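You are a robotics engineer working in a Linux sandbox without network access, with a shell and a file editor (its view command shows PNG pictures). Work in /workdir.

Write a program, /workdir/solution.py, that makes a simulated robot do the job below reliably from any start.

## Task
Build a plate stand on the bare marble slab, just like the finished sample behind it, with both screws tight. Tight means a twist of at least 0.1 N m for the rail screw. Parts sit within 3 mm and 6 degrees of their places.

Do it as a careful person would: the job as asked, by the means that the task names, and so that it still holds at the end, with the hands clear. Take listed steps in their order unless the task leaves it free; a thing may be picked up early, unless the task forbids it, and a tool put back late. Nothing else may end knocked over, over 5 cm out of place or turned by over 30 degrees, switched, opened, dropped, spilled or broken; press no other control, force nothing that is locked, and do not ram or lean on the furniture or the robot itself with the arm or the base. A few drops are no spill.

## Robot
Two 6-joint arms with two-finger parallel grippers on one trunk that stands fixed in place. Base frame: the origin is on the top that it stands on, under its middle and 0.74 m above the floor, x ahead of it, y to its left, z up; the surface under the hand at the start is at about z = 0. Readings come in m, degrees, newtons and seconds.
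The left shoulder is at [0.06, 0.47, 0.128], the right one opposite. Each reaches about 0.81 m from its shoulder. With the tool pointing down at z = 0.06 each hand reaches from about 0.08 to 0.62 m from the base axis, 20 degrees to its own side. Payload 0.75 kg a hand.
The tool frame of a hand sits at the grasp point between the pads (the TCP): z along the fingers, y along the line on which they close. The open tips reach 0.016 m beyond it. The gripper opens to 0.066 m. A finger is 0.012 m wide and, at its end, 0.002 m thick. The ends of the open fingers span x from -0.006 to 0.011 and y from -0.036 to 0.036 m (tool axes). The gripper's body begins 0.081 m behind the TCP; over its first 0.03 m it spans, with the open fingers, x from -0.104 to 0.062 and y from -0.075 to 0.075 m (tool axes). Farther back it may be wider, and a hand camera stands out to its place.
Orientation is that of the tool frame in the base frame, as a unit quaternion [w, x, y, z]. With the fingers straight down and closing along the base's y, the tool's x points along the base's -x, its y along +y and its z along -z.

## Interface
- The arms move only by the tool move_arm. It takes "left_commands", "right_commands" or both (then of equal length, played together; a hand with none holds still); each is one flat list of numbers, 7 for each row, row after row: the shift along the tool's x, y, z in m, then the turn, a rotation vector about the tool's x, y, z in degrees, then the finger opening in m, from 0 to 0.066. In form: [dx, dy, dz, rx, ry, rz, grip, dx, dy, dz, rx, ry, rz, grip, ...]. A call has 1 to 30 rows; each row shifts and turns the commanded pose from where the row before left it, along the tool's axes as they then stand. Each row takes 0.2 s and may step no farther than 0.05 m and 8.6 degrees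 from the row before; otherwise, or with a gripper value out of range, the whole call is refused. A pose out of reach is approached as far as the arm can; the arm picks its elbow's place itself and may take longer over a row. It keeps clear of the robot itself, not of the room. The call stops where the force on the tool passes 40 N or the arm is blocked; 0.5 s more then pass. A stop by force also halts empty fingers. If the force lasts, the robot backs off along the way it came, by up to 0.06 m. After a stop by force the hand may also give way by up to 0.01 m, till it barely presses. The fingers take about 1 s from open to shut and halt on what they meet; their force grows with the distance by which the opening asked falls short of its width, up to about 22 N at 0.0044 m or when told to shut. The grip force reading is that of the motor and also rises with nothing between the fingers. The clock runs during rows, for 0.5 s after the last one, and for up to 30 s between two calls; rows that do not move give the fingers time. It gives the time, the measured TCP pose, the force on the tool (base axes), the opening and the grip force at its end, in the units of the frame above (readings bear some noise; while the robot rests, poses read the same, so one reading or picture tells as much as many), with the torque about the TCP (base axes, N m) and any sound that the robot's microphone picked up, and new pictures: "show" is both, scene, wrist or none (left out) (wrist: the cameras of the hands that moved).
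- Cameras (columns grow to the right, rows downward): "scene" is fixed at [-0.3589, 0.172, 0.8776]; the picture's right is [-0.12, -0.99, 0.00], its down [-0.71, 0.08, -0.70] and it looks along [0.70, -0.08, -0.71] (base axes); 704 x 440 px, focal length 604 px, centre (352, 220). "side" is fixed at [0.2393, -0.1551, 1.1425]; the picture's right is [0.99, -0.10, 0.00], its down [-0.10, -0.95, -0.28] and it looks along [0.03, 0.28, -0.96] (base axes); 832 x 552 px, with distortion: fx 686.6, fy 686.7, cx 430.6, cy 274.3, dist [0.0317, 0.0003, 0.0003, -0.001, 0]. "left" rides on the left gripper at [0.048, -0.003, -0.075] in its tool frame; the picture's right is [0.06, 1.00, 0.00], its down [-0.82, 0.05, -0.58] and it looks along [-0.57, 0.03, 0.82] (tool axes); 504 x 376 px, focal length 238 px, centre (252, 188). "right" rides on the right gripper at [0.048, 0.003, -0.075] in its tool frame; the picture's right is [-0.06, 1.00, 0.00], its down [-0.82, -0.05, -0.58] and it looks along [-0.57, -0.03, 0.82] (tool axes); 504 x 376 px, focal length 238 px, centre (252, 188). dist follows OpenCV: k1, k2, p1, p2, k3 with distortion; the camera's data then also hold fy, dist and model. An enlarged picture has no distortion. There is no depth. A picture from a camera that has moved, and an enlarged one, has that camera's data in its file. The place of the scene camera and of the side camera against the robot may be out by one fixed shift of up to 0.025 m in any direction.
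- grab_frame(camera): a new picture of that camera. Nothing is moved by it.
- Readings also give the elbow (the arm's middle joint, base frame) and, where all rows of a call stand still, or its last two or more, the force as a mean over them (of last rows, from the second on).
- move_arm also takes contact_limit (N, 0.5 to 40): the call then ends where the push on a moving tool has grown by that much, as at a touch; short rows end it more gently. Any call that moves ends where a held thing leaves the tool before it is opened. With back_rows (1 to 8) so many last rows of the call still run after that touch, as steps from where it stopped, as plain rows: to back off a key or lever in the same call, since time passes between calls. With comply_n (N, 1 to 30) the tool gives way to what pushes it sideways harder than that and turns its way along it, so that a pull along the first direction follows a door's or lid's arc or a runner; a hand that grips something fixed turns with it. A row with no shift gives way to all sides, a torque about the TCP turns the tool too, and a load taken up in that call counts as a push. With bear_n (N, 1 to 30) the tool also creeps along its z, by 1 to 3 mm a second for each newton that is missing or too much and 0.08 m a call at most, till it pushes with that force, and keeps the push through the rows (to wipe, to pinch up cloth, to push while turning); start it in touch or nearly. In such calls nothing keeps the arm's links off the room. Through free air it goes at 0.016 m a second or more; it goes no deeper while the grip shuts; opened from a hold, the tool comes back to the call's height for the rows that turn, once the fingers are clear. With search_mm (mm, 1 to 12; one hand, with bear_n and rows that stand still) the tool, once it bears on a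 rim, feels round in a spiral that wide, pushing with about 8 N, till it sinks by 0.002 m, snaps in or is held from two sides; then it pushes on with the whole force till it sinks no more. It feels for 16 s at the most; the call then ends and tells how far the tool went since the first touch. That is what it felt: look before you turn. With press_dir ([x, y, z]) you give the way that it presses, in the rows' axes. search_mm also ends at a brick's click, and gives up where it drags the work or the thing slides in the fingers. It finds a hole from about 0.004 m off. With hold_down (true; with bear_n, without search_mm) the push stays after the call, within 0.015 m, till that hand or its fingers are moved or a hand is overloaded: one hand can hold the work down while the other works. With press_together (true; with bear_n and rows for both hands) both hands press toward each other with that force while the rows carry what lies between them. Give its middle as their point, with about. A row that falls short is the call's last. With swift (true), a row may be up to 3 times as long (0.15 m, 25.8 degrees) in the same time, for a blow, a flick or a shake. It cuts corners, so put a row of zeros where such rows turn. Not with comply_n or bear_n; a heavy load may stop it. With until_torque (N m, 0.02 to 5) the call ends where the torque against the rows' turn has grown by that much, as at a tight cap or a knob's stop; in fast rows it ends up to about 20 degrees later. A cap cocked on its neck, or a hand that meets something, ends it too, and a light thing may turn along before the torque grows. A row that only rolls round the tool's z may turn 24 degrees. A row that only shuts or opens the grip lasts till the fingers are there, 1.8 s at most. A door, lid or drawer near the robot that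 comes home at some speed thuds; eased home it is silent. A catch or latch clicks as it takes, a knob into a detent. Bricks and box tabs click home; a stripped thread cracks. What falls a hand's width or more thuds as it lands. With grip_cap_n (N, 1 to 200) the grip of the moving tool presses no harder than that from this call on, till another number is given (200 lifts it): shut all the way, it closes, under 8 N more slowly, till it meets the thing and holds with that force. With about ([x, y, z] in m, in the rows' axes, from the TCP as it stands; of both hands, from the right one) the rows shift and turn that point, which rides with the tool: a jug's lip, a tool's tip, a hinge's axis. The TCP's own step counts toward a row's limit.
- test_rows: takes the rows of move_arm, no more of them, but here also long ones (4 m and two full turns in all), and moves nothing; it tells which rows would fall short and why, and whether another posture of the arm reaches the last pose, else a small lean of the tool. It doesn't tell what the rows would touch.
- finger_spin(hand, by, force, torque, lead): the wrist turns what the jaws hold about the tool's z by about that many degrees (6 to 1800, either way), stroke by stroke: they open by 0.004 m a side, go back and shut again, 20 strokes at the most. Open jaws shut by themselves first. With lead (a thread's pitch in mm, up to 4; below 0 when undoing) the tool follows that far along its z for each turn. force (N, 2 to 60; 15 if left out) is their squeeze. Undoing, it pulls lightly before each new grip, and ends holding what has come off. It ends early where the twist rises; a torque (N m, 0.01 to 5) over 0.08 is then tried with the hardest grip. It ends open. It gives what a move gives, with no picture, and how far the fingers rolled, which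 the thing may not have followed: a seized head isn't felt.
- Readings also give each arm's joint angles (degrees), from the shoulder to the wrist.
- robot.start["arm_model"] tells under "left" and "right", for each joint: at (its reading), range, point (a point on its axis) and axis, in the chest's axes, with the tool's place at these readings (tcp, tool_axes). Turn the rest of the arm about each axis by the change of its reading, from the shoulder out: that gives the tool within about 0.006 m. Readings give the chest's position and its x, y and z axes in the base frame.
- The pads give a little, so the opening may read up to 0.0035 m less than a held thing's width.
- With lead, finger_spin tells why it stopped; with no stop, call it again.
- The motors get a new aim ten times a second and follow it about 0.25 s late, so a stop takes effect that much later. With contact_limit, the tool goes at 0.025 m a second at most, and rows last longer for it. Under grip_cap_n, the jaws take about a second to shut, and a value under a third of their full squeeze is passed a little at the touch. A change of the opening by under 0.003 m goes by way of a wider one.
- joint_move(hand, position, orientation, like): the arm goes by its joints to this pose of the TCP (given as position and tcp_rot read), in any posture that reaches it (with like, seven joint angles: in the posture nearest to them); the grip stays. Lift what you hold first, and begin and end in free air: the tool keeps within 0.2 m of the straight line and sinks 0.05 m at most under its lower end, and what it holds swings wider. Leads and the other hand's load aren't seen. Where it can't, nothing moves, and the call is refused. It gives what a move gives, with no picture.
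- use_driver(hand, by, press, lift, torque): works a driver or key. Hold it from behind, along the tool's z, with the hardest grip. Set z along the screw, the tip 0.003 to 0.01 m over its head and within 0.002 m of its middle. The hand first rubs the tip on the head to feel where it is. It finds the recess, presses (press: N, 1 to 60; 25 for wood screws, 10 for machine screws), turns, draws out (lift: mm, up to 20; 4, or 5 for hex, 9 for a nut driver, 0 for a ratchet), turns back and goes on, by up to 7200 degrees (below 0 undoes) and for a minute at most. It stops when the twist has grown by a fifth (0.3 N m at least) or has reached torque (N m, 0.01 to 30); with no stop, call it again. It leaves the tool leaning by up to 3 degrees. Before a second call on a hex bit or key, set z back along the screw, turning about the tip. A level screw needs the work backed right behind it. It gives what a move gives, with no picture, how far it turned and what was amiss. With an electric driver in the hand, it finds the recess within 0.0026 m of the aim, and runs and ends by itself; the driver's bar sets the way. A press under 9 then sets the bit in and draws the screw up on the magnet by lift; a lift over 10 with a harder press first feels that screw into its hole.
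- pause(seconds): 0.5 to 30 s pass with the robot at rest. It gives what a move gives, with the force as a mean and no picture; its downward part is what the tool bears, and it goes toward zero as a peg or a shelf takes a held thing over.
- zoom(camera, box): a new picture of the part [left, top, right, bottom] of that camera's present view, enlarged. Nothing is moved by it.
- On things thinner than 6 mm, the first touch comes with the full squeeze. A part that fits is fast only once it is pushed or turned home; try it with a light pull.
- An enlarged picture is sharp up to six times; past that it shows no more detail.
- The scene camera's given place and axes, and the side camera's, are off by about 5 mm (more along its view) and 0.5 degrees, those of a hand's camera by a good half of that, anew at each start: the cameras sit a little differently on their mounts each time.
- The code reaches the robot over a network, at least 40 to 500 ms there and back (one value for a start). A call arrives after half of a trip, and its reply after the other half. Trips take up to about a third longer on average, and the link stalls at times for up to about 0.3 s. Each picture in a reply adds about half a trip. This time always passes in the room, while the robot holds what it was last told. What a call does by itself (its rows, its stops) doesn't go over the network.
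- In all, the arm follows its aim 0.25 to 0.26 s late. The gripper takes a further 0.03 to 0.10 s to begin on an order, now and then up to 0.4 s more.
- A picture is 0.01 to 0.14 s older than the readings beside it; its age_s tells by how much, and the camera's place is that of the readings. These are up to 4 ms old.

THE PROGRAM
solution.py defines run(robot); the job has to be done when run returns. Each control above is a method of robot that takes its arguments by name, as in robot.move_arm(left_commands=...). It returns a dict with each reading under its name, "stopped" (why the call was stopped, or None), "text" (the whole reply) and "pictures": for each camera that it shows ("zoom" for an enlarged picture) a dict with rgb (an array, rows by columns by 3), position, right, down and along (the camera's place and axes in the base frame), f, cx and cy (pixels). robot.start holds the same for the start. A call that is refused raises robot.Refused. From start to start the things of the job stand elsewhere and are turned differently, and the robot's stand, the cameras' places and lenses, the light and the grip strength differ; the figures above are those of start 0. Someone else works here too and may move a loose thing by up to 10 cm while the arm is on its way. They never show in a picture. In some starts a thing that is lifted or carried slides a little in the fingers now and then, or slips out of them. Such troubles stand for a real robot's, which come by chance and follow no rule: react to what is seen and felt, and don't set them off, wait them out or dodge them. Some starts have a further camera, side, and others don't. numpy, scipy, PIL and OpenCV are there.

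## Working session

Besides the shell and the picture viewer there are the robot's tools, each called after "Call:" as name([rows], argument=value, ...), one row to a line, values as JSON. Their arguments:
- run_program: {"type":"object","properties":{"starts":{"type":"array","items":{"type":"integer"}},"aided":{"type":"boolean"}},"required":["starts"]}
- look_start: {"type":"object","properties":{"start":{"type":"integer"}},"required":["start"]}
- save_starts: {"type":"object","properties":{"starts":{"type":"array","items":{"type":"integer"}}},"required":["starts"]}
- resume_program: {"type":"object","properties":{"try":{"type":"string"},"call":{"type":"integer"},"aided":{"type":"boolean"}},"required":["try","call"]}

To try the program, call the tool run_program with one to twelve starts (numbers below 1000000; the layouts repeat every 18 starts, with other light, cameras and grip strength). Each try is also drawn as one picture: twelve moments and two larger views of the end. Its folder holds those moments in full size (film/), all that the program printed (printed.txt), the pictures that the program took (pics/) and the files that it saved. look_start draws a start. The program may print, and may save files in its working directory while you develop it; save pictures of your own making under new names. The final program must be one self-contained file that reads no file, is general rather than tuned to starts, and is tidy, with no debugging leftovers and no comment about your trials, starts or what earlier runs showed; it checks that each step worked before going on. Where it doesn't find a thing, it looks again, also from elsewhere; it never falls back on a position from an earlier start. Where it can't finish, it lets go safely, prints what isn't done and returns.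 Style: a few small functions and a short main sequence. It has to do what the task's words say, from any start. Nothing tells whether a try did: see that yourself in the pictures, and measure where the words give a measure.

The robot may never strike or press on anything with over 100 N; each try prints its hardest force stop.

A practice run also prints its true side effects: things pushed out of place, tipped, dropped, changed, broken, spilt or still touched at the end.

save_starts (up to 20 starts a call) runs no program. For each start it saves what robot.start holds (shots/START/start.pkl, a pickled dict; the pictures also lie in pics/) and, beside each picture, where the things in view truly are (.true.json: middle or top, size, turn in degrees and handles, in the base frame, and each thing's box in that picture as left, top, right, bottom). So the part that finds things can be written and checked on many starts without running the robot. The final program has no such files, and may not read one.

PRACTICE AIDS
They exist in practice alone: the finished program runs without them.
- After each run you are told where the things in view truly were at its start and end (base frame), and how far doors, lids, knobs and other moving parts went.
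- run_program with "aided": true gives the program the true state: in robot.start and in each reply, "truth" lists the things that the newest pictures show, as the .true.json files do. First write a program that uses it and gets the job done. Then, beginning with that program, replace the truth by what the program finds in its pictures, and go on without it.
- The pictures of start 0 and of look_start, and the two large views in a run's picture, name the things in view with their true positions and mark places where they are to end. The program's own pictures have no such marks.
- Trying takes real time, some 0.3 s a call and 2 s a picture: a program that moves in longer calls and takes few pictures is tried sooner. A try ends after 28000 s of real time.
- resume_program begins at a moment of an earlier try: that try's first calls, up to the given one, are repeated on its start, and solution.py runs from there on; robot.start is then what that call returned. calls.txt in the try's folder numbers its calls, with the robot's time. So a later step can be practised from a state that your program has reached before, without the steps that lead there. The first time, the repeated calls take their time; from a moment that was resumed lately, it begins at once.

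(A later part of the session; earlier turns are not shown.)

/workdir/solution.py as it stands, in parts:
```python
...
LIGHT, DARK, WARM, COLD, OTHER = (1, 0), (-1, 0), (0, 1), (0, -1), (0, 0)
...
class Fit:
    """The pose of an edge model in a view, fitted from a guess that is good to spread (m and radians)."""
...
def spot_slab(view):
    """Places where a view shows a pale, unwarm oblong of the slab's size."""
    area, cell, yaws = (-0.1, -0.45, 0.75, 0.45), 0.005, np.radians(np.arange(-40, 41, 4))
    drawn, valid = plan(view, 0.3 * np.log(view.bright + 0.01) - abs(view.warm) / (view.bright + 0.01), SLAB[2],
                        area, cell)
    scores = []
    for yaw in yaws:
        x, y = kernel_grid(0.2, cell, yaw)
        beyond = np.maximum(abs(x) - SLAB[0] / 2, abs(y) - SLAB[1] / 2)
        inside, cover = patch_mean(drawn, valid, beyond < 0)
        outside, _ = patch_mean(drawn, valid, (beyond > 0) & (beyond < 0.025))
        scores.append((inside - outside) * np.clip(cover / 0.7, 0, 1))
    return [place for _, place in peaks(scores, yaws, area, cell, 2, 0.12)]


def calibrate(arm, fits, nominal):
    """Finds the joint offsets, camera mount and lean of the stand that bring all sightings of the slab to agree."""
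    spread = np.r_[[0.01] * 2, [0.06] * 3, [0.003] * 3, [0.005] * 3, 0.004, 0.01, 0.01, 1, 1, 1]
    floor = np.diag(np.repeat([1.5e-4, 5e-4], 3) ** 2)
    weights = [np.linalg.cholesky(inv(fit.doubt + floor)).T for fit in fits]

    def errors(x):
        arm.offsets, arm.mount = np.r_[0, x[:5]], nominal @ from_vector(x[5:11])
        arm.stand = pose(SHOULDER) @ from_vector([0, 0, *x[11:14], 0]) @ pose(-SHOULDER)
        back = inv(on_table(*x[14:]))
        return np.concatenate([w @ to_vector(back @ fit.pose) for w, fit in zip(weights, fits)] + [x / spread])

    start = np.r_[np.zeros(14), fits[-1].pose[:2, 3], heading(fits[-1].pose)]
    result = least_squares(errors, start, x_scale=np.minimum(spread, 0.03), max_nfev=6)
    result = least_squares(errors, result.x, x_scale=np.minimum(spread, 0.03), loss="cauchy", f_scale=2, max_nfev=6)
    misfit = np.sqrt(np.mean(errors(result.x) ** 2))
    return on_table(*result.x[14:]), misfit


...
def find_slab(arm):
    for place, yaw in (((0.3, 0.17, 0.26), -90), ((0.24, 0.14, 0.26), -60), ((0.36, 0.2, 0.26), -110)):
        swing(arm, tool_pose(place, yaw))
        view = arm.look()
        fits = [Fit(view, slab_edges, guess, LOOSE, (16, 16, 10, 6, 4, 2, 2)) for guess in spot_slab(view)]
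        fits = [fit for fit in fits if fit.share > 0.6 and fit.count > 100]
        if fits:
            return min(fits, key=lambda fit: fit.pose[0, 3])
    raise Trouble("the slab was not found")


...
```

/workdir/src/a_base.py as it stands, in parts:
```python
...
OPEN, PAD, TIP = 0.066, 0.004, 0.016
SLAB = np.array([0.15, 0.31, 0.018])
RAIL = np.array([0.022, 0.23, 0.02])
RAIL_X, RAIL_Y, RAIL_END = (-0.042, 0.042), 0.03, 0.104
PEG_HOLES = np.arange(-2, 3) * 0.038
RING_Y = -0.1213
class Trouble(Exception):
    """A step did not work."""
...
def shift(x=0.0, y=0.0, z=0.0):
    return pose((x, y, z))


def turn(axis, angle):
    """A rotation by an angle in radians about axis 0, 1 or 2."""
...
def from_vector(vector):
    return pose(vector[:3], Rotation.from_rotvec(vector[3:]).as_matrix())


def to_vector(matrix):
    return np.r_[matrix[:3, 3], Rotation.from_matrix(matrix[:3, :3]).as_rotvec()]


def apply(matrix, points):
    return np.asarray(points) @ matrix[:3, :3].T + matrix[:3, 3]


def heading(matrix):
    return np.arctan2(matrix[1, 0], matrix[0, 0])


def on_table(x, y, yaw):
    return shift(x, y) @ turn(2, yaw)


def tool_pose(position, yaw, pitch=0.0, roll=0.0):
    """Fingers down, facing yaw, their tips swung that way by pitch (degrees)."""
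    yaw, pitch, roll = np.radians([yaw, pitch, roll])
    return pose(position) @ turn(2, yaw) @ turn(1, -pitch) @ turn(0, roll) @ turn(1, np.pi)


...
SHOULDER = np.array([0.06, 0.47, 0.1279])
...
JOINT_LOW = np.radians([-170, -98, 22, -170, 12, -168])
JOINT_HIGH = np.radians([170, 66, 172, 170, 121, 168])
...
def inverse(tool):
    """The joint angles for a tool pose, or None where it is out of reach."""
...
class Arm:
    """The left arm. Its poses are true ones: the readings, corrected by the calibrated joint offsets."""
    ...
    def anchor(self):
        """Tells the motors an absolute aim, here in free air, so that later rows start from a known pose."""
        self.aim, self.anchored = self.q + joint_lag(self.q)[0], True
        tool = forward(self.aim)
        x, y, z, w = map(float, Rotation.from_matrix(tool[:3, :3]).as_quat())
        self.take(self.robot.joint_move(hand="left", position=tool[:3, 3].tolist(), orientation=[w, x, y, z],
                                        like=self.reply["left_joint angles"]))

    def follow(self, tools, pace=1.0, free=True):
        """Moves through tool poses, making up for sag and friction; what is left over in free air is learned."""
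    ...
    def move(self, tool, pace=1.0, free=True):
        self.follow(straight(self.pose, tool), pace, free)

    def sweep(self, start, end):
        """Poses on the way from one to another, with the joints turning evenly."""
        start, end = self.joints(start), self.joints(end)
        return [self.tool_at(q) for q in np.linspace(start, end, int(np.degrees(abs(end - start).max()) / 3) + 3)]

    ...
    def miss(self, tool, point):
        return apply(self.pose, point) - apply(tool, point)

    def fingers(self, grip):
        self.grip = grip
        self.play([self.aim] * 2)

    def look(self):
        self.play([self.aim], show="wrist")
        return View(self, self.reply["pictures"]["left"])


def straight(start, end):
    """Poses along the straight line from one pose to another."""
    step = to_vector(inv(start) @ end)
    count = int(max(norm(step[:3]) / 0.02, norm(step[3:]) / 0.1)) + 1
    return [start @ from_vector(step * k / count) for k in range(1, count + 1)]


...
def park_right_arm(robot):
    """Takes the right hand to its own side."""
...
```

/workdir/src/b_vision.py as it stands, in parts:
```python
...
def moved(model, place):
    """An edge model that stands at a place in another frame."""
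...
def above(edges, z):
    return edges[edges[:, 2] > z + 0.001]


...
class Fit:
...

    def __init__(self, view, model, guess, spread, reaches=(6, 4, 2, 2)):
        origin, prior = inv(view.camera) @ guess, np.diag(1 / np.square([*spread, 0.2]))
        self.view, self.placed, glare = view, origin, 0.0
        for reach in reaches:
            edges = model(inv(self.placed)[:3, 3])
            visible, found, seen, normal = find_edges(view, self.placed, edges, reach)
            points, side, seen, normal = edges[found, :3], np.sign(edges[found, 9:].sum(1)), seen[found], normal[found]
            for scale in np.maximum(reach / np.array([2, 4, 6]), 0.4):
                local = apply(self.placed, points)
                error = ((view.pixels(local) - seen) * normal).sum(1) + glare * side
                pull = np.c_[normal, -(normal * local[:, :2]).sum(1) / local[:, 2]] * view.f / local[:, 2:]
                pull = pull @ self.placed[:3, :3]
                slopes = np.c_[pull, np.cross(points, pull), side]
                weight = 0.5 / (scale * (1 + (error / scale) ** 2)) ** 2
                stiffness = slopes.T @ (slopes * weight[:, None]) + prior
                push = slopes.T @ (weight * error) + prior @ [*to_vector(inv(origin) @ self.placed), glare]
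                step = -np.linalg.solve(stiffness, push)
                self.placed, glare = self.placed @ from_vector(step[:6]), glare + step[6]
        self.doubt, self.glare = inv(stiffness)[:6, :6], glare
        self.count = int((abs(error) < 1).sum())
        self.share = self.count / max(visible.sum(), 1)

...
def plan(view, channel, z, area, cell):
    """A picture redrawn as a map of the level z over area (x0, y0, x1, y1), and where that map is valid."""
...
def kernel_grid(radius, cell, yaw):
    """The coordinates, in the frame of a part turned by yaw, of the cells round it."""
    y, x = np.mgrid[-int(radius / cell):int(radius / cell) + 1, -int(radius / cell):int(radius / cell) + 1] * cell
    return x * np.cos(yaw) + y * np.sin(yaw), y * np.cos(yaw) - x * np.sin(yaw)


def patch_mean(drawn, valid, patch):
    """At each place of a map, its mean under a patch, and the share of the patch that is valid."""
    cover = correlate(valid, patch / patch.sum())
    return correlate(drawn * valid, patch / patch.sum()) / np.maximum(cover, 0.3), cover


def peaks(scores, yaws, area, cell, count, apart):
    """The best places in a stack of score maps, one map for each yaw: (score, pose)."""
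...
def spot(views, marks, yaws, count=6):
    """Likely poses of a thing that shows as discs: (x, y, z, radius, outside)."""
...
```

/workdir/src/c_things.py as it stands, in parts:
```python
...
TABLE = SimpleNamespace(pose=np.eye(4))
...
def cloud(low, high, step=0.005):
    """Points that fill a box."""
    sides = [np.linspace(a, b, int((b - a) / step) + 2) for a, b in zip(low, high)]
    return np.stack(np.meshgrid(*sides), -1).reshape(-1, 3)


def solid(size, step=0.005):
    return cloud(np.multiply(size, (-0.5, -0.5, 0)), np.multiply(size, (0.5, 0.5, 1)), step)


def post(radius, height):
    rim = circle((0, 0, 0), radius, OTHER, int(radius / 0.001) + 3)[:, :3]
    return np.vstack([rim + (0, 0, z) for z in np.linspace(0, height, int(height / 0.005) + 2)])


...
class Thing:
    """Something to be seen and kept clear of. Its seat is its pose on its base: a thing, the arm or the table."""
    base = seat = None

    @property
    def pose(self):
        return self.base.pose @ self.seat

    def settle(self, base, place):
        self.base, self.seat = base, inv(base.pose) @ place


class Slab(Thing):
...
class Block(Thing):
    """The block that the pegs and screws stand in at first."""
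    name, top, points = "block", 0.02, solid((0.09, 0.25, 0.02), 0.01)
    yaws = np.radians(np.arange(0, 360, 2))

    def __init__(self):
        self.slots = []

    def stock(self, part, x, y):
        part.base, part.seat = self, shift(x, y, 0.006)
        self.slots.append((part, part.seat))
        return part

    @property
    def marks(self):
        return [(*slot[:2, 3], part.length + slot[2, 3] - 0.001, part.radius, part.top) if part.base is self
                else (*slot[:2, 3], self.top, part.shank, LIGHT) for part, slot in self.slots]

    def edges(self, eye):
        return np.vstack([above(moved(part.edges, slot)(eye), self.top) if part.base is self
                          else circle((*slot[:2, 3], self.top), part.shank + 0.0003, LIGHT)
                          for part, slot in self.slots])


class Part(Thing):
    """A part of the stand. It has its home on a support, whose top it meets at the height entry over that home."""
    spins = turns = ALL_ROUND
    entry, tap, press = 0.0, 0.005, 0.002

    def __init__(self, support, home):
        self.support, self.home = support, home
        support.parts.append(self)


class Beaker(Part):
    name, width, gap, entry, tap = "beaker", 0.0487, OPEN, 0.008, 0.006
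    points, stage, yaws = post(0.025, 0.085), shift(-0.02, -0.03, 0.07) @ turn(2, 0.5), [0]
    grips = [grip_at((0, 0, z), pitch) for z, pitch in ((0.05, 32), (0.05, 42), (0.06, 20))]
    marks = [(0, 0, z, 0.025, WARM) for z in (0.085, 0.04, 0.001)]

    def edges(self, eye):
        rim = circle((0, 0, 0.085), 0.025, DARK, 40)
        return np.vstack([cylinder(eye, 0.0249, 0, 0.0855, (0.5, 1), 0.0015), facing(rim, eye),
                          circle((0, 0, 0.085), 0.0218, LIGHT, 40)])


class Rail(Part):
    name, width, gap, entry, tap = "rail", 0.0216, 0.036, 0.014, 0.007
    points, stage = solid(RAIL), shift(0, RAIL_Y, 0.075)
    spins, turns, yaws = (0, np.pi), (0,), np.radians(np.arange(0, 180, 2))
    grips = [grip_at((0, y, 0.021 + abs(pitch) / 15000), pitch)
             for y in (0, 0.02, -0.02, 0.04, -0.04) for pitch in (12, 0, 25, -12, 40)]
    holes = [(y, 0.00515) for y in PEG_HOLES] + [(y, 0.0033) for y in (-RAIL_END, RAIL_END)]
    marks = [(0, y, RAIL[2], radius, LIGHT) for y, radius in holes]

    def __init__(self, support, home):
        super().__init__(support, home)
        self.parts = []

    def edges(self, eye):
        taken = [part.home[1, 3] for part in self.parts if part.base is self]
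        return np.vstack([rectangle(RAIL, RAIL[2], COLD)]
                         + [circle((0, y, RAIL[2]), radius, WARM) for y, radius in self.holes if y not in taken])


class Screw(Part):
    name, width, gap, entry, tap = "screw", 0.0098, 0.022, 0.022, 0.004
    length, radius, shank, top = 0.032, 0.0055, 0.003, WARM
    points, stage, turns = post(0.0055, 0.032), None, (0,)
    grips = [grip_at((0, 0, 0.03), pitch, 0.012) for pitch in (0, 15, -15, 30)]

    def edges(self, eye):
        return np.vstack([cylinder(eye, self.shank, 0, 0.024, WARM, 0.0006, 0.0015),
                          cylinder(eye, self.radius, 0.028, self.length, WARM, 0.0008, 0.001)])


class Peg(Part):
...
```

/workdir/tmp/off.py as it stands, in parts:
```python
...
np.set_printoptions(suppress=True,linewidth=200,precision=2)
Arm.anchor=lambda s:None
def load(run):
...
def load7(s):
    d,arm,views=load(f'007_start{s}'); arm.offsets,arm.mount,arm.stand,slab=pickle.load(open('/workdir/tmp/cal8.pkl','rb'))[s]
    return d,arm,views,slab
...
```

View /workdir/tmp/a.png

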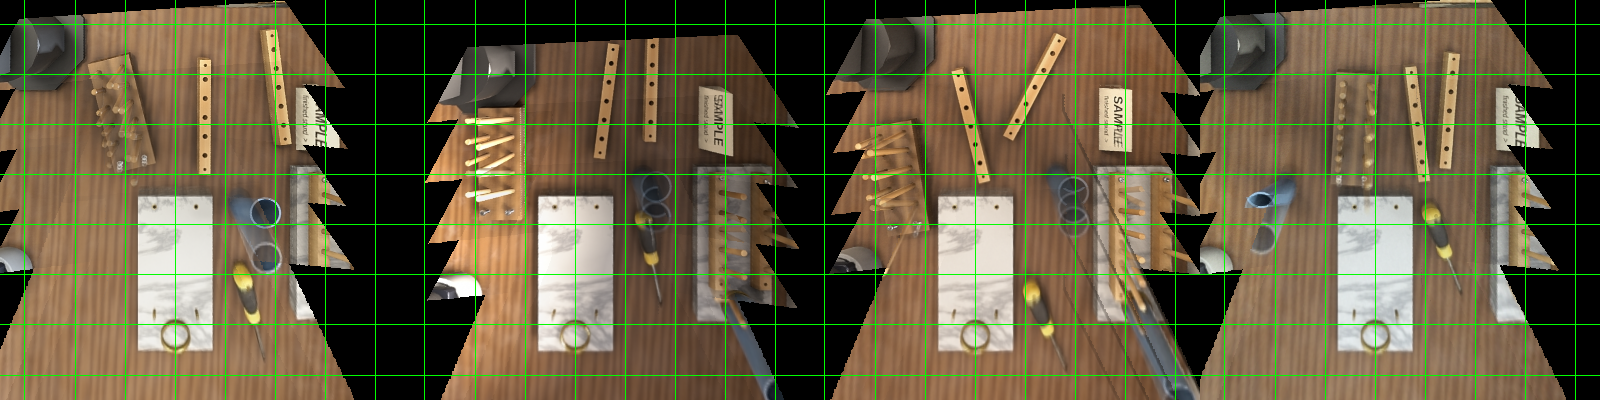

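```bash
cd /workdir; python3 - <<'E'
s=open('src/c_things.py').read()
s=s.replace('''    name, top, points = "block", 0.02, solid((0.09, 0.25, 0.02), 0.01)
''','''    name, top, points = "block", 0.0215, cloud((-0.042, -0.13, 0), (0.042, 0.095, 0.022))
''').replace("part.shank + 0.0003, LIGHT)","part.shank + 0.0007, LIGHT)")
s=s.replace('''    def settle(self, base, place):
        self.base, self.seat = base, inv(base.pose) @ place
''','''    @property
    def root(self):
        return self.base.root if isinstance(self.base, Thing) else self

    def settle(self, base, place):
        self.base, self.seat = base, inv(base.pose) @ place
''')
open('src/c_things.py','w').write(s)
E
cat > src/d_motion.py <<'E'
# ---------------------------------------------------------------- moving among the things

FINGER_BOXES = ((-0.006, 0.011, 0.006, 0, TIP), (-0.008, 0.014, 0.016, -0.02, 0), (-0.015, 0.02, 0.026, -0.04, -0.02),
                (-0.03, 0.025, 0.043, -0.081, -0.04))
HAND_BODY = np.vstack([cloud((x0, -y, z0), (x1, y, z1), 0.01) for x0, x1, y, z0, z1 in (
    (-0.035, 0.025, 0.076, -0.11, -0.075), (0.02, 0.066, 0.016, -0.098, -0.066), (-0.105, 0, 0.028, -0.15, -0.081),
    (-0.035, 0.035, 0.04, -0.2, -0.11))])
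ROBOT_BODY = np.vstack([post(0.05, 0.06), post(0.022, 0.4), post(0.1, 0.02) + SHOULDER * (1, 1, 0),
                        post(0.06, 0.1) + SHOULDER * (1, 1, 0)])
BEHIND_SLAB = np.vstack([cloud((0.235, -0.1, 0), (0.4, 0.38, 0.06), 0.01),
                         cloud((0.265, -0.1, 0.06), (0.4, 0.22, 0.13), 0.01)])
HIGH, LOW, NEAR_BY = 0.135, 0.065, 0.05


def hand_points(opening):
    finger = np.vstack([cloud((x0, opening / 2, z0), (x1, opening / 2 + thick, z1), 0.006)
                        for x0, x1, thick, z0, z1 in FINGER_BOXES])
    return np.vstack([finger, finger * (1, -1, 1), HAND_BODY])


def clearance(room, body, tools):
    """The least distance between a body that rides on the tool and the room, up to 3 cm."""
    points = np.vstack([apply(tool, body) for tool in tools])
    return min(0.03, room.query(points, distance_upper_bound=0.03)[0].min()) if points[:, 2].min() > 0 else 0.0


def reachable(tool):
    q = inverse(tool)
    return q is not None and q[2] > np.radians(34)


def within_reach(tool):
    """A pose, drawn toward the shoulder or away from it as far as is needed to reach it."""
    way = (SHOULDER - tool[:3, 3]) * [1, 1, 0]
    for part in sorted(np.arange(-0.6, 0.6, 0.01), key=abs):
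        if reachable(pose(part * way) @ tool):
            return pose(part * way) @ tool
    raise Trouble("a pose is out of reach")


def raised(tool, body, level):
    lack = level - apply(tool, body)[:, 2].min()
    return within_reach(shift(z=lack) @ tool) if lack > 0 else tool


def backed_off(tool, level):
    """A pose, drawn back along the fingers till their tips are at a level, and no less than NEAR_BY."""
    return tool @ shift(z=min(-NEAR_BY, TIP + (level - tool[2, 3]) / tool[2, 2]))


class Bench:
    """The things on the table, and the arm among them."""

    def __init__(self, arm):
        self.arm, self.slab, self.block = arm, Slab(), Block()
        self.beaker = Beaker(self.slab, shift(0, RING_Y, SLAB[2]))
        self.rails = [Rail(self.slab, shift(x, RAIL_Y, SLAB[2])) for x in RAIL_X[::-1]]
        self.screws, self.pegs = [], []
        for rail, length, x in zip(self.rails, (0.105, 0.065), (0.024, -0.024)):
            self.screws.append(self.block.stock(Screw(rail, shift(0, RAIL_END, -0.002)), x, -0.112))
            self.pegs += [self.block.stock(Peg(rail, shift(0, y, 0.005), length), x, 0.036 * (2 - k))
                          for k, y in enumerate(PEG_HOLES)]
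        self.parts = [self.beaker, *self.rails, *self.screws, *self.pegs]

    @property
    def held(self):
        return next((part for part in self.parts if part.base is self.arm), None)

    def room(self, without=None):
        things = [thing for thing in (self.slab, self.block, *self.parts)
                  if thing is not without and thing.root.base is TABLE]
        behind = [apply(self.slab.pose, BEHIND_SLAB)] if self.slab.base else []
        return cKDTree(np.vstack([ROBOT_BODY, *behind, *(apply(thing.pose, thing.points) for thing in things)]))

    def travel(self, tool, lowest=0.0):
        """Goes up, across and down to a pose, no higher than is needed to pass over everything."""
        arm, part, room = self.arm, self.held, self.room()
        body = (np.vstack([hand_points(part.width), apply(part.seat, part.points)]) if part
                else hand_points(max(arm.grip, arm.opening)))
        ways = []
        for level in np.arange(lowest, 0.19, 0.012):
            ends = [raised(end, body, level) for end in (arm.pose, tool)]
            path = [raised(step, body, level) for step in arm.sweep(*ends)]
            ways.append((min(clearance(room, body, path), 0.011), -level, path))
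            if ways[-1][0] > 0.01:
                break
        path = max(ways, key=lambda way: way[:2])[2]
        for leg in (straight(arm.pose, path[0]), path, straight(path[-1], tool)):
            if norm(to_vector(inv(arm.pose) @ leg[-1]) / np.repeat([0.003, 0.02], 3)) > 1:
                arm.follow(leg)

    def strain(self, room, body, tool, others):
        """How awkward a pose is to work at, with the other poses that go with it; infinite if it can't be done."""
        if not all(map(reachable, [tool, *others])):
            return np.inf
        q = np.array([inverse(each) for each in [tool, *others]])
        gap = clearance(room, body, [tool, *others])
        if gap < 0.0025 or abs(q - q[0]).max() > 1.2:
            return np.inf
        margin = np.minimum(q - JOINT_LOW, JOINT_HIGH - q).min()
        return (q[0, 3] / 0.8) ** 2 + (q[0, 5] / 2) ** 2 + 0.1 / (margin + 0.02) + (0.012 / gap) ** 2


E
cat > src/e_survey.py <<'E'
# ---------------------------------------------------------------- calibrating on the slab, and finding the parts

LOOSE = np.repeat([0.03, 0.1], 3)
FLAT = np.array([0.006, 0.006, 0.001, 0.005, 0.005, 0.05])
NEAR = np.array([0.002, 0.002, 0.001, 0.005, 0.005, 0.015])
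SLAB_VIEWS = ((-90, 0, 0), (-75, 25, 0), (-60, 5, 22), (-50, 10, -25), (0, 0, 0), (20, 0, -20),
              (-125, 15, 10), (-165, 0, 15))
OVERVIEWS = [[tool_pose((x, y, 0.27), yaw) for y in ys] for x, yaw, ys in (
    (0.31, -90, (0.1, 0.25, 0.4, 0.55)), (0.22, -60, (0.15, 0.25, 0.35)), (0.42, -100, (0.2, 0.35, 0.5, 0.65)))]


def spot_slab(view):
    """Places where a view shows a pale, unwarm oblong of the slab's size."""
    area, cell, yaws = (-0.1, -0.45, 0.75, 0.45), 0.005, np.radians(np.arange(-40, 41, 4))
    drawn, valid = plan(view, 0.3 * np.log(view.bright + 0.01) - abs(view.warm) / (view.bright + 0.01), SLAB[2],
                        area, cell)
    scores = []
    for yaw in yaws:
        x, y = kernel_grid(0.2, cell, yaw)
        beyond = np.maximum(abs(x) - SLAB[0] / 2, abs(y) - SLAB[1] / 2)
        inside, cover = patch_mean(drawn, valid, beyond < 0)
        outside, _ = patch_mean(drawn, valid, (beyond > 0) & (beyond < 0.025))
        scores.append((inside - outside) * np.clip(cover / 0.7, 0, 1))
    return [place for _, place in peaks(scores, yaws, area, cell, 2, 0.12)]


def find_slab(bench):
    for place, yaw in (((0.3, 0.17, 0.26), -90), ((0.24, 0.14, 0.26), -60), ((0.36, 0.2, 0.26), -110)):
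        bench.travel(tool_pose(place, yaw), HIGH)
        view = bench.arm.look()
        fits = [Fit(view, bench.slab.edges, guess, LOOSE, (16, 16, 10, 6, 4, 2, 2)) for guess in spot_slab(view)]
        fits = [fit for fit in fits if fit.share > 0.6 and fit.count > 100]
        if fits:
            return min(fits, key=lambda fit: fit.pose[0, 3])
    raise Trouble("the slab was not found")


def calibrate(arm, fits, nominal):
    """Finds the joint offsets, camera mount and lean of the stand that bring all sightings of the slab to agree."""
    spread = np.r_[[0.01] * 2, [0.06] * 3, [0.003] * 3, [0.005] * 3, 0.004, 0.01, 0.01, 1, 1, 1]
    floor = np.diag(np.repeat([1.5e-4, 5e-4], 3) ** 2)
    weights = [np.linalg.cholesky(inv(fit.doubt + floor)).T for fit in fits]

    def errors(x):
        arm.offsets, arm.mount = np.r_[0, x[:5]], nominal @ from_vector(x[5:11])
        arm.stand = pose(SHOULDER) @ from_vector([0, 0, *x[11:14], 0]) @ pose(-SHOULDER)
        back = inv(on_table(*x[14:]))
        return np.concatenate([w @ to_vector(back @ fit.pose) for w, fit in zip(weights, fits)] + [x / spread])

    start = np.r_[np.zeros(14), fits[-1].pose[:2, 3], heading(fits[-1].pose)]
    result = least_squares(errors, start, x_scale=np.minimum(spread, 0.03), max_nfev=6)
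    result = least_squares(errors, result.x, x_scale=np.minimum(spread, 0.03), loss="cauchy", f_scale=2, max_nfev=6)
    misfit = np.sqrt(np.mean(errors(result.x) ** 2))
    return on_table(*result.x[14:]), misfit


def study_slab(bench):
    """Looks at the bare slab from many sides and calibrates the arm on it."""
    arm, nominal = bench.arm, bench.arm.mount
    for _ in range(3):
        fits = [find_slab(bench)]
        slab, misfit = calibrate(arm, fits, nominal)
        for yaw, pitch, roll in SLAB_VIEWS:
            ahead = 0.08 * abs(np.sin(np.radians(yaw)))
            bench.travel(within_reach(slab @ tool_pose((0, 0.02, 0.02), yaw, pitch, roll) @ shift(ahead, 0, -0.19)), HIGH)
            fit = Fit(arm.look(), bench.slab.edges, slab, LOOSE, (16, 10, 6, 4, 2, 2))
            if fit.share > 0.6:
                fits.append(fit)
                slab, misfit = calibrate(arm, fits, nominal)
        if len(fits) >= len(SLAB_VIEWS) - 1 and misfit < 1.5:
            return bench.slab.settle(TABLE, slab)
    raise Trouble("the views of the slab do not agree")


def levelled(place):
    return on_table(*place[:2, 3], heading(place))


def refit(view, thing, spread=NEAR, reaches=(8, 5, 3, 2, 2), least=0.5):
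    """Corrects the place of a thing, with all that it stands on, from a view; tells whether it was seen there."""
    root = thing.root
    guess = levelled(root.seat) @ inv(root.seat) @ thing.pose
    fit = Fit(view, thing.edges, guess, spread, reaches)
    if fit.share > least and fit.count > 25:
        root.seat = fit.pose @ inv(thing.pose) @ root.seat
    return fit.share > least and fit.count > 25


def is_free(bench, place, thing):
    """Whether a place is neither the sample's nor that of another thing of the same kind."""
    x, y, _ = apply(inv(bench.slab.pose), place[:3, 3])
    twins = [part for part in bench.parts if part.name == thing.name and part.root.base is TABLE]
    return not (x > 0.24 and y < 0.22) and all(abs(apply(inv(twin.pose), place[:3, 3])[:2] / (0.02, 0.2)).max() > 1
                                               for twin in twins)


def survey(bench, things):
    """Finds things on the table, looking from one row of places and then from others."""
    for tools in OVERVIEWS:
        views = []
        for tool in tools:
            bench.arm.grip = OPEN
            bench.travel(within_reach(tool), HIGH)
            views.append(bench.arm.look())
        for thing in (thing for thing in things if not thing.base):
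            guesses = [guess for _, guess in spot(views, thing.marks, thing.yaws, 8) if is_free(bench, guess, thing)]
            for guess in guesses[:2]:
                fit = max((Fit(view, thing.edges, guess, FLAT, (4, 3, 2, 2)) for view in views), key=lambda f: f.count)
                if fit.share > thing.sure and fit.count > 40 and not thing.base:
                    thing.settle(TABLE, levelled(fit.pose))
        if all(thing.base for thing in things):
            return
    raise Trouble("not found: " + ", ".join(thing.name for thing in things if not thing.base))


E
python3 - <<'E'
s=open('/workdir/src/c_things.py').read()
s=s.replace("    base = seat = None\n","    base = seat = None\n    sure = 0.5\n")
open('/workdir/src/c_things.py','w').write(s)
E
cat > tmp/an21.py <<'E'
exec(open('/workdir/tmp/off.py').read())
import time
for s in (0,1,2,9,12,13,15,16):
    d,arm,views,slab=load7(s); T=d['start']['truth']; sx={9:(.25,.05),13:(.25,0)}.get(s,(.35,0)); W=slab@shift(-sx[0],-sx[1])
    b=Bench(arm); b.slab.settle(TABLE,slab); V=views[9:13]
    print(s,'slab',' '.join('%.2f'%Fit(v,b.slab.edges,slab,LOOSE,(16,10,6,4,2,2)).share for v in views[:9]))
    for th,truth in ((b.rails[0],[t['centre'] for t in T if 'beech' in t['name']]),(b.block,[np.mean([t['centre'] for t in T if 'peg' in t['name']],0)]),(b.beaker,[t['centre'] for t in T if 'beaker' in t['name']])):
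        out=[]
        for sc,g in spot(V,th.marks,th.yaws,5):
            f=max((Fit(v,th.edges,g,FLAT,(4,3,2,2)) for v in V),key=lambda f:f.count)
            e=min(norm(f.pose[:2,3]-apply(W,c)[:2])*1000 for c in truth)
            out.append('%.2f:%d/%.2f%s%s'%(sc,f.count,f.share,'(%.0f)'%e if e<45 else '','' if is_free(b,g,th) else 'X'))
        print('  ',th.name,' '.join(out))
E
python3 tmp/an21.py
```

```text
0 slab 0.86 0.82 0.87 0.87 0.85 0.80 0.84 0.87 0.84
   rail 0.91:151/0.93(0) 0.87:203/0.86(1) 0.23:150/0.64(38) 0.22:140/0.80(38) 0.19:137/0.88(38)
   block 0.63:411/0.67(1) 0.33:383/0.57(36) 0.17:331/0.54(37) 0.16:349/0.52 0.16:325/0.48
   beaker 0.43:131/0.81(1) 0.35:40/0.25(14) 0.23:123/0.76(0) 0.18:126/0.78(2) 0.15:125/0.77(1)
1 slab 0.85 0.86 0.78 0.78 0.83 0.76 0.82 0.80 0.83
   rail 0.91:208/0.88(1) 0.89:128/0.84(1) 0.40:59/0.61X 0.25:47/0.20(17) 0.24:109/0.74(39)
   block 0.86:355/0.53(1) 0.29:357/0.53(37) 0.21:368/0.55(36) 0.10:180/0.34 0.08:75/0.16
   beaker 0.34:111/0.69(1) 0.27:33/0.20(10) 0.23:42/0.26(11) 0.18:8/0.05 0.15:103/0.64(1)
2 slab 0.84 0.81 0.80 0.78 0.77 0.76 0.71 0.81 0.78
   rail 0.89:123/0.89(1) 0.86:132/0.77(1) 0.31:26/0.19(28) 0.26:109/0.74(38) 0.26:21/0.15(30)
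   block 0.78:378/0.56(1) 0.35:327/0.49(36) 0.28:257/0.38(36) 0.19:263/0.39 0.16:272/0.40
   beaker 0.39:101/0.62(1) 0.29:30/0.19(15) 0.21:104/0.64(2) 0.18:99/0.61(2) 0.13:22/0.14
9 slab 0.89 0.86 0.83 0.82 0.83 0.82 0.85 0.84 0.83
   rail 0.94:215/0.91(0) 0.65:176/0.87(1) 0.40:74/0.50X 0.30:142/0.71(38) 0.26:127/0.75(38)
   block 0.59:199/0.59(1) 0.25:175/0.39(37) 0.21:181/0.52(36) 0.17:172/0.48 0.12:65/0.29
   beaker 0.33:116/0.72(1) 0.23:36/0.22(10) 0.20:50/0.31(18) 0.16:27/0.17 0.14:32/0.20(11)
12 slab 0.81 0.78 0.79 0.80 0.71 0.78 0.79 0.80 0.76
   rail 0.88:199/0.85(0) 0.79:110/0.79(1) 0.24:137/0.69(38) 0.24:75/0.54(39) 0.20:54/0.59X
   block 0.73:373/0.55(1) 0.42:344/0.51(36) 0.33:326/0.58(36) 0.25:276/0.41 0.16:258/0.38
   beaker 0.38:76/0.47(0) 0.18:18/0.16(12) 0.18:27/0.23(13) 0.17:64/0.71(0) 0.16:12/0.09
13 slab 0.80 0.85 0.86 0.86 0.84 0.81 0.82 0.86 0.84
   rail 0.93:219/0.93(1) 0.88:203/0.86(0) 0.37:31/0.19X 0.35:62/0.35X 0.31:51/0.22(16)
   block 0.58:229/0.68(0) 0.30:229/0.68(36) 0.22:226/0.66(36) 0.18:187/0.79 0.12:67/0.38
   beaker 0.38:124/0.77(1) 0.29:116/0.72(1) 0.21:38/0.23(11) 0.16:28/0.17(12) 0.16:22/0.14
15 slab 0.84 0.88 0.82 0.81 0.85 0.82 0.82 0.84 0.81
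   rail 0.91:148/0.90(1) 0.89:60/0.72(1) 0.36:18/0.11(18) 0.31:31/0.20(15) 0.28:130/0.76(38)
   block 0.87:427/0.63(2) 0.38:356/0.53(36) 0.28:411/0.61(36) 0.18:292/0.43 0.16:321/0.47
   beaker 0.29:70/0.58(0) 0.29:15/0.13(17) 0.17:12/0.07 0.16:4/0.04 0.15:61/0.81(3)
16 slab 0.85 0.86 0.85 0.83 0.83 0.84 0.81 0.86 0.80
   rail 0.90:131/0.89(0) 0.89:192/0.87(1) 0.21:127/0.89(38) 0.20:99/0.73(38) 0.20:133/0.60(37)
   block 0.68:460/0.68(1) 0.32:373/0.56(36) 0.28:384/0.65(36) 0.19:252/0.38 0.15:306/0.64
   beaker 0.44:77/0.77(1) 0.33:28/0.17(15) 0.28:37/0.38(18) 0.24:85/0.85(1) 0.19:78/0.78(2)
```

```bash
cd /workdir; python3 - <<'E'
s=open('src/c_things.py').read()
s=s.replace("    base = seat = None\n    sure = 0.5\n","    base = seat = None\n    sure, alias = 0.45, 0.0\n")
s=s.replace("    yaws = np.radians(np.arange(0, 360, 2))\n","    yaws, alias = np.radians(np.arange(0, 360, 2)), 0.036\n")
s=s.replace('''turn(2, 0.5), [0]
''','''turn(2, 0.5), [0]
    sure = 0.2
''')
s=s.replace("    points, stage = solid(RAIL), shift(0, RAIL_Y, 0.075)\n","    points, stage, alias = solid(RAIL), shift(0, RAIL_Y, 0.075), 0.038\n")
s=s.replace("    entry, tap, press = 0.0, 0.005, 0.002\n","    tap, stage = 0.005, None\n")
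s=s.replace("points, stage, turns = post(0.0055, 0.032), None, (0,)","points, turns = post(0.0055, 0.032), (0,)")
open('src/c_things.py','w').write(s)
s=open('src/e_survey.py').read()
a=s.index("            guesses = [guess for _, guess in spot("); b=s.index("        if all(thing.base for thing in things)")
s=s[:a]+'''            for score, guess in spot(views, thing.marks, thing.yaws, 8):
                fit = max((Fit(view, thing.edges, guess, FLAT, (4, 3, 2, 2)) for view in views), key=lambda f: f.count)
                if score > thing.sure and fit.share > 0.4 and is_free(bench, guess, thing):
                    thing.settle(TABLE, levelled(fit.pose))
                    break
'''+s[b:]
s=s.replace('''def refit(view, thing, spread=NEAR, reaches=(8, 5, 3, 2, 2), least=0.5):''','''def refit(view, thing, spread=NEAR, shifts=(0,)):''')
s=s.replace('''    fit = Fit(view, thing.edges, guess, spread, reaches)
    if fit.share > least and fit.count > 25:
        root.seat = fit.pose @ inv(thing.pose) @ root.seat
    return fit.share > least and fit.count > 25
''','''    fit = max((Fit(view, thing.edges, guess @ shift(0, y), spread) for y in shifts), key=lambda fit: fit.count)
    seen = fit.share > 0.45 and fit.count > 25
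    if seen:
        root.seat = fit.pose @ inv(thing.pose) @ root.seat
    return seen
''')
open('src/e_survey.py','w').write(s)
s=open('src/b_vision.py').read()
s=s.replace("reaches=(6, 4, 2, 2)","reaches=(8, 5, 3, 2, 2)")
open('src/b_vision.py','w').write(s)
E
cat > src/f_job.py <<'E'
# ---------------------------------------------------------------- taking a part

IN_HAND = np.array([0.003, 0.0003, 0.003, 0.005, 0.05, 0.005])
IN_HOLE = np.array([0.0008, 0.0008, 0.002, 0.04, 0.04, 0.02])
HOVER = 0.014


def fit_standing(view, part, place, floor, spread=IN_HOLE):
    """Fits what shows of a part above the level floor of its own frame."""
    return Fit(view, lambda eye: above(part.edges(eye), floor), place, spread, (8, 6, 4, 2, 2))


def placing(bench, part, grip, room):
    """The least awkward way to hold a part at its home with a grip: (strain, turn about its axis)."""
    body, options = hand_points(part.gap), []
    for angle in part.turns:
        tool = part.support.pose @ part.home @ turn(2, angle) @ grip
        others = [tool @ shift(z=-NEAR_BY), shift(z=part.entry + 0.03) @ tool]
        options.append((bench.strain(room, body, tool, others), angle))
    return min(options)


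def choose_grip(bench, part):
    """The turn about its axis and the grip that make both taking and placing a part least awkward."""
    room, body, options = bench.room(without=part), hand_points(part.gap), []
    for rank, grip in enumerate(part.grips):
        later = placing(bench, part, grip, room)[0] + 0.15 * rank
        for spin in part.spins if later < np.inf else ():
            tool = part.pose @ turn(2, spin) @ grip
            others = [tool @ shift(z=-NEAR_BY), tool @ shift(z=-NEAR_BY / 2), shift(z=0.05) @ tool]
            options.append((later + bench.strain(room, body, tool, others), spin, rank, [others[0], tool, others[2]]))
    for strain, spin, rank, tools in sorted(options, key=lambda option: option[0])[:40]:
        if strain < np.inf and bench.arm.can_reach(tools):
            return turn(2, spin), part.grips[rank]
    raise Trouble("the hand can't get at the " + part.name)


def locate(bench, part):
    """Corrects the place of a loose part from a new picture."""
    view, root = bench.arm.look(), part.root
    seen = refit(view, root, FLAT, root.alias * np.array([0, 1, -1]))
    if seen and root is not part:
        fit = fit_standing(view, part, part.pose, 0.016)
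        seen = fit.share > 0.5
        if seen:
            part.settle(part.base, fit.pose)
    if not seen:
        root.base = None
        raise Trouble("the " + part.name + " is not where it was")


def fetch(bench, part):
    """Takes up a part, after looking at it from afar and from near by."""
    arm = bench.arm
    if not part.root.base:
        survey(bench, [part.root])
    spin, grip = choose_grip(bench, part)

    def grasp():
        return part.pose @ spin @ grip

    arm.grip = OPEN
    bench.travel(within_reach(backed_off(grasp(), HIGH)), HIGH - 0.02)
    locate(bench, part)
    if norm(arm.pose[:3, 3] - grasp()[:3, 3]) > NEAR_BY + 0.025:
        arm.grip = part.gap + 0.015 if part.gap < 0.05 else OPEN
        arm.move(grasp() @ shift(z=-NEAR_BY))
        locate(bench, part)
    arm.fingers(part.gap)
    arm.move(grasp() @ shift(z=-0.02), 0.6)
    arm.move(grasp(), 0.3)
    if norm(arm.miss(grasp(), (0, 0, 0))) > 0.0045:
        raise Trouble("the fingers met something beside the " + part.name)
    arm.fingers(0)
    if abs(arm.opening - part.width) > 0.002:
        raise Trouble("the fingers missed the " + part.name)
    part.settle(arm, part.pose @ spin)
    part.seat = pose(apply(part.seat, grip[:3, 3]) * (1, 0, 1)) @ inv(grip)
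    arm.move(shift(z=0.025) @ arm.pose, 0.25, free=False)


# ---------------------------------------------------------------- putting it in its place

def fit_in_hand(view, part, seat, floor=-1.0):
    edges = moved(lambda eye: above(part.edges(eye), floor), seat)
    fit = Fit(view, edges, view.arm.pose, IN_HAND)
    fit.seat = inv(view.arm.pose) @ fit.pose @ seat
    return fit


def inspect(bench, part, view):
    """Finds how a part sits in the fingers, in which it may have swung or slid."""
    seats = [shift(PAD) @ turn(1, angle) @ shift(-PAD) @ part.seat @ shift(z=-slide)
             for angle in (0, 0.07, -0.07, 0.15, -0.15) for slide in (0, 0.005)]
    fit = max((fit_in_hand(view, part, seat) for seat in seats), key=lambda fit: fit.count)
    if fit.share < 0.4:
        raise Trouble("the " + part.name + " is not seen in the fingers")
    part.seat = fit.seat


def lower(arm, target, foot, heights):
    """Lowers a part step by step till it meets something; gives the height over its home that it has come to."""
    for height in heights:
        arm.move(target(height), 0.2, free=False)
        lag = arm.miss(target(height), foot)[2]
        if lag > 0.0025:
            break
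    return height + lag


def insert(bench, part):
    """Brings the held part into its place, trying a little farther round each time that it lands on the rim."""
    arm, nudge = bench.arm, np.eye(4)

    def target(height):
        return part.support.pose @ part.home @ shift(z=height) @ nudge @ turn(2, angle) @ inv(part.seat)

    for attempt in range(16):
        nudge = turn(2, 2.4 * attempt) @ shift(0.0004 * np.sqrt(max(attempt - 1, 0))) @ turn(2, -2.4 * attempt)
        if attempt % 4 == 0 and part.stage is not None:
            bench.travel(within_reach(bench.slab.pose @ part.stage @ inv(part.seat)), LOW * (attempt == 0))
            view = arm.look()
            inspect(bench, part, view)
            refit(view, bench.slab)
        angle = placing(bench, part, inv(part.seat), bench.room())[1]
        bench.travel(target(part.entry + HOVER), LOW * (attempt == 0 and part.stage is None))
        view = arm.look()
        refit(view, part.support)
        if part.stage is None:
            inspect(bench, part, view)
        foot = part.seat[:3, 3] if part.name != "rail" else apply(part.seat, (0, -RAIL_END, 0))
        arm.move(target(part.entry + 0.005), 0.4)
        if lower(arm, target, foot, [part.entry - part.tap]) < part.entry - part.tap / 2:
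            lower(arm, target, foot, np.linspace(part.entry - part.tap, -0.001, int(part.entry / 0.006) + 2)[1:])
            return
        arm.move(target(part.entry + HOVER), 0.4)
    raise Trouble("the " + part.name + " does not go into its place")


def misplacement(bench, part, view):
    """How far the foot and the top of a part are seen to be from where they belong."""
    refit(view, part.support)
    home = part.support.pose @ part.home
    fit = fit_standing(view, part, home, 0 if part.name == "rail" else part.entry, np.maximum(IN_HOLE, 0.002))
    return (inv(home) @ fit.pose), fit


def release(bench, part):
    """Lets go of a part and looks whether it is home."""
    arm = bench.arm
    arm.fingers(part.gap)
    part.base, part.seat = part.support, part.home
    arm.move(arm.pose @ shift(z=-0.02), 0.4, free=False)
    arm.move(arm.pose @ shift(z=0.02 - NEAR_BY))
    arm.fingers(min(OPEN, part.gap + 0.015))
    off, fit = misplacement(bench, part, arm.look())
    if fit.share < 0.4 or norm(off[:3, 3]) > 0.003:
        raise Trouble("the " + part.name + " is not home")


# ---------------------------------------------------------------- screws

def seize(bench, screw, x, roll):
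    """Shuts the fingertips on a screw's head, which then lies x off the hand's axis, with the wrist rolled so far."""
    arm, head = bench.arm, apply(screw.support.pose, (0, RAIL_END, RAIL[2]))
    yaw = np.degrees(np.arctan2(*(head - SHOULDER)[1::-1])) + roll
    tool = tool_pose(head, yaw) @ shift(-x, 0, -TIP - 0.0018)
    arm.grip = 0.019
    bench.travel(shift(z=0.016) @ tool)
    arm.move(tool, 0.3, free=False)
    arm.fingers(0)
    return abs(arm.opening - screw.width) < 0.001


def tighten(bench, screw):
    """Turns a screw down in long strokes, then in short ones till it has withstood the twist three times."""
    arm, met, firm = bench.arm, 0, 0
    for _ in range(32):
        if met < 1:
            met += seize(bench, screw, 0, 150) and "torque" in (arm.roll(300, 24, until_torque=0.06) or "")
        else:
            firm += seize(bench, screw, PAD, 20) and "torque" in (arm.roll(36, 4, PAD, until_torque=0.1) or "")
        arm.fingers(0.019)
        arm.move(shift(z=0.015) @ arm.pose, 0.5, free=False)
        if not arm.anchored:
            arm.anchor()
        arm.grip = 0.04
        bench.travel(screw.support.pose @ tool_pose((0, RAIL_END, 0.065), -90))
        off, fit = misplacement(bench, screw, arm.look())
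        if firm == 3:
            screw.seat = screw.home = shift(0, RAIL_END, -0.008)
            return
    raise Trouble("a screw does not get tight")


# ---------------------------------------------------------------- the job

def back_off(bench):
    """Gets the hand into free air after something went wrong."""
    arm, part = bench.arm, bench.held
    if part and arm.opening < part.width - 0.003:
        part.base = part = None
    if not part:
        arm.fingers(min(OPEN, arm.opening + 0.012))
    arm.move(shift(z=0.03) @ arm.pose, 0.4, free=False)
    arm.anchor()


def mount(bench, part):
    """Takes a part to its place, going back over a step that did not work."""
    for tries_left in range(3, -1, -1):
        try:
            if part.base not in (bench.arm, part.support):
                fetch(bench, part)
            if part.base is bench.arm:
                insert(bench, part)
                release(bench, part)
            if part.name == "screw":
                tighten(bench, part)
            return
        except Trouble as trouble:
            if not tries_left:
                raise
            print("Trying again:", trouble)
            back_off(bench)


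def run(robot):
    try:
        park_right_arm(robot)
        bench = Bench(Arm(robot))
        study_slab(bench)
        survey(bench, [bench.beaker, *bench.rails, bench.block])
        for part in bench.parts:
            mount(bench, part)
        bench.travel(OVERVIEWS[0][2], HIGH)
    except Trouble as trouble:
        print("Not done:", trouble)
E
cat > tmp/t_plan.py <<'E'
exec(open('/workdir/tmp/off.py').read())
import json,time
def layout(s):
    T={}
    for f in glob.glob(f'/workdir/shots/{s}/pics/*.true.json'):
        d=json.load(open(f)); d=d if isinstance(d,list) else d.get('things',d)
        for t in d: T[(t['name'],tuple(t['centre']))]=t
    return list(T.values())
class FakeArm:
    pose=np.eye(4)
    def can_reach(s,t): return True
rng=np.random.default_rng(int(sys.argv[1]) if len(sys.argv)>1 else 0)
for s in range(18):
    T=layout(s); sx={9:(.25,.05),13:(.25,0)}.get(s,(.35,0))
    W=on_table(*rng.uniform(-.02,.02,2),rng.uniform(-.06,.06)) if len(sys.argv)>1 else np.eye(4)
    b=Bench(FakeArm()); b.slab.settle(TABLE,W@shift(*sx))
    g=lambda n:[t for t in T if n in t['name']]
    b.beaker.settle(TABLE,W@shift(*g('cutlery')[0]['centre'][:2]))
    for r,t in zip(b.rails,g('beech')): r.settle(TABLE,W@on_table(*t['centre'][:2],np.radians(t['yaw']-90)))
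    L,S=(np.mean([t['centre'][:2] for t in g(n)],0) for n in ('long peg','short peg'))
    b.block.settle(TABLE,W@on_table(*(L+S)/2,np.arctan2(*(L-S)[::-1])))
    out=[]; t0=time.time()
    for p in b.parts:
        try:
            spin,grip=choose_grip(b,p); k=[i for i,G in enumerate(p.grips) if G is grip][0]
            tool=p.pose@spin@grip; room=b.room(without=p); c=clearance(room,hand_points(p.gap),[tool]); st,ang=placing(b,p,grip,room)
            out.append('%s%d q%d,%d c%d >%d'%(p.name[0],k,*np.degrees(inverse(tool)[[3,5]]),c*1000,np.degrees(ang)-90))
        except Trouble as e: out.append(p.name.upper()+'!!')
        p.base,p.seat=p.support,p.home
    print(s,' | '.join(out[:6]+out[9:11]+out[14:]),[o for o in out if '!' in o],'%.0fs'%(time.time()-t0))
E
sed -i 's/^Arm.anchor=lambda s:None/Arm.anchor=lambda s:None/' tmp/off.py; python3 tmp/t_plan.py
```

```text
Still running in the background as job /tmp/bash_jobs.1000/b97288de2fbb (pid 3719).
```

```bash
cat /tmp/bash_jobs.1000/b97288de2fbb/stdout /tmp/bash_jobs.1000/b97288de2fbb/stderr; kill -- -$(cat /tmp/bash_jobs.1000/b97288de2fbb/pid); cd /workdir; cat > tmp/an22.py <<'E'
exec(open('/workdir/tmp/t_plan.py').read().split("rng=")[0])
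b=Bench(FakeArm()); b.slab.settle(TABLE,shift(.35)); b.block.settle(TABLE,shift(.24,.33))
t0=time.time(); room=b.room(); print(room.n,time.time()-t0); body=hand_points(.024); print(len(body))
p=b.pegs[0]
t0=time.time()
for k in range(10): clearance(room,body,[p.pose@p.grips[0]]*4)
print((time.time()-t0)/10)
t0=time.time()
for k in range(100): inverse(p.pose@p.grips[0])
print((time.time()-t0)/100)
E
python3 tmp/an22.py
```

```text
24993 0.005537748336791992
4792
0.007547163963317871
3.5321712493896486e-05
```

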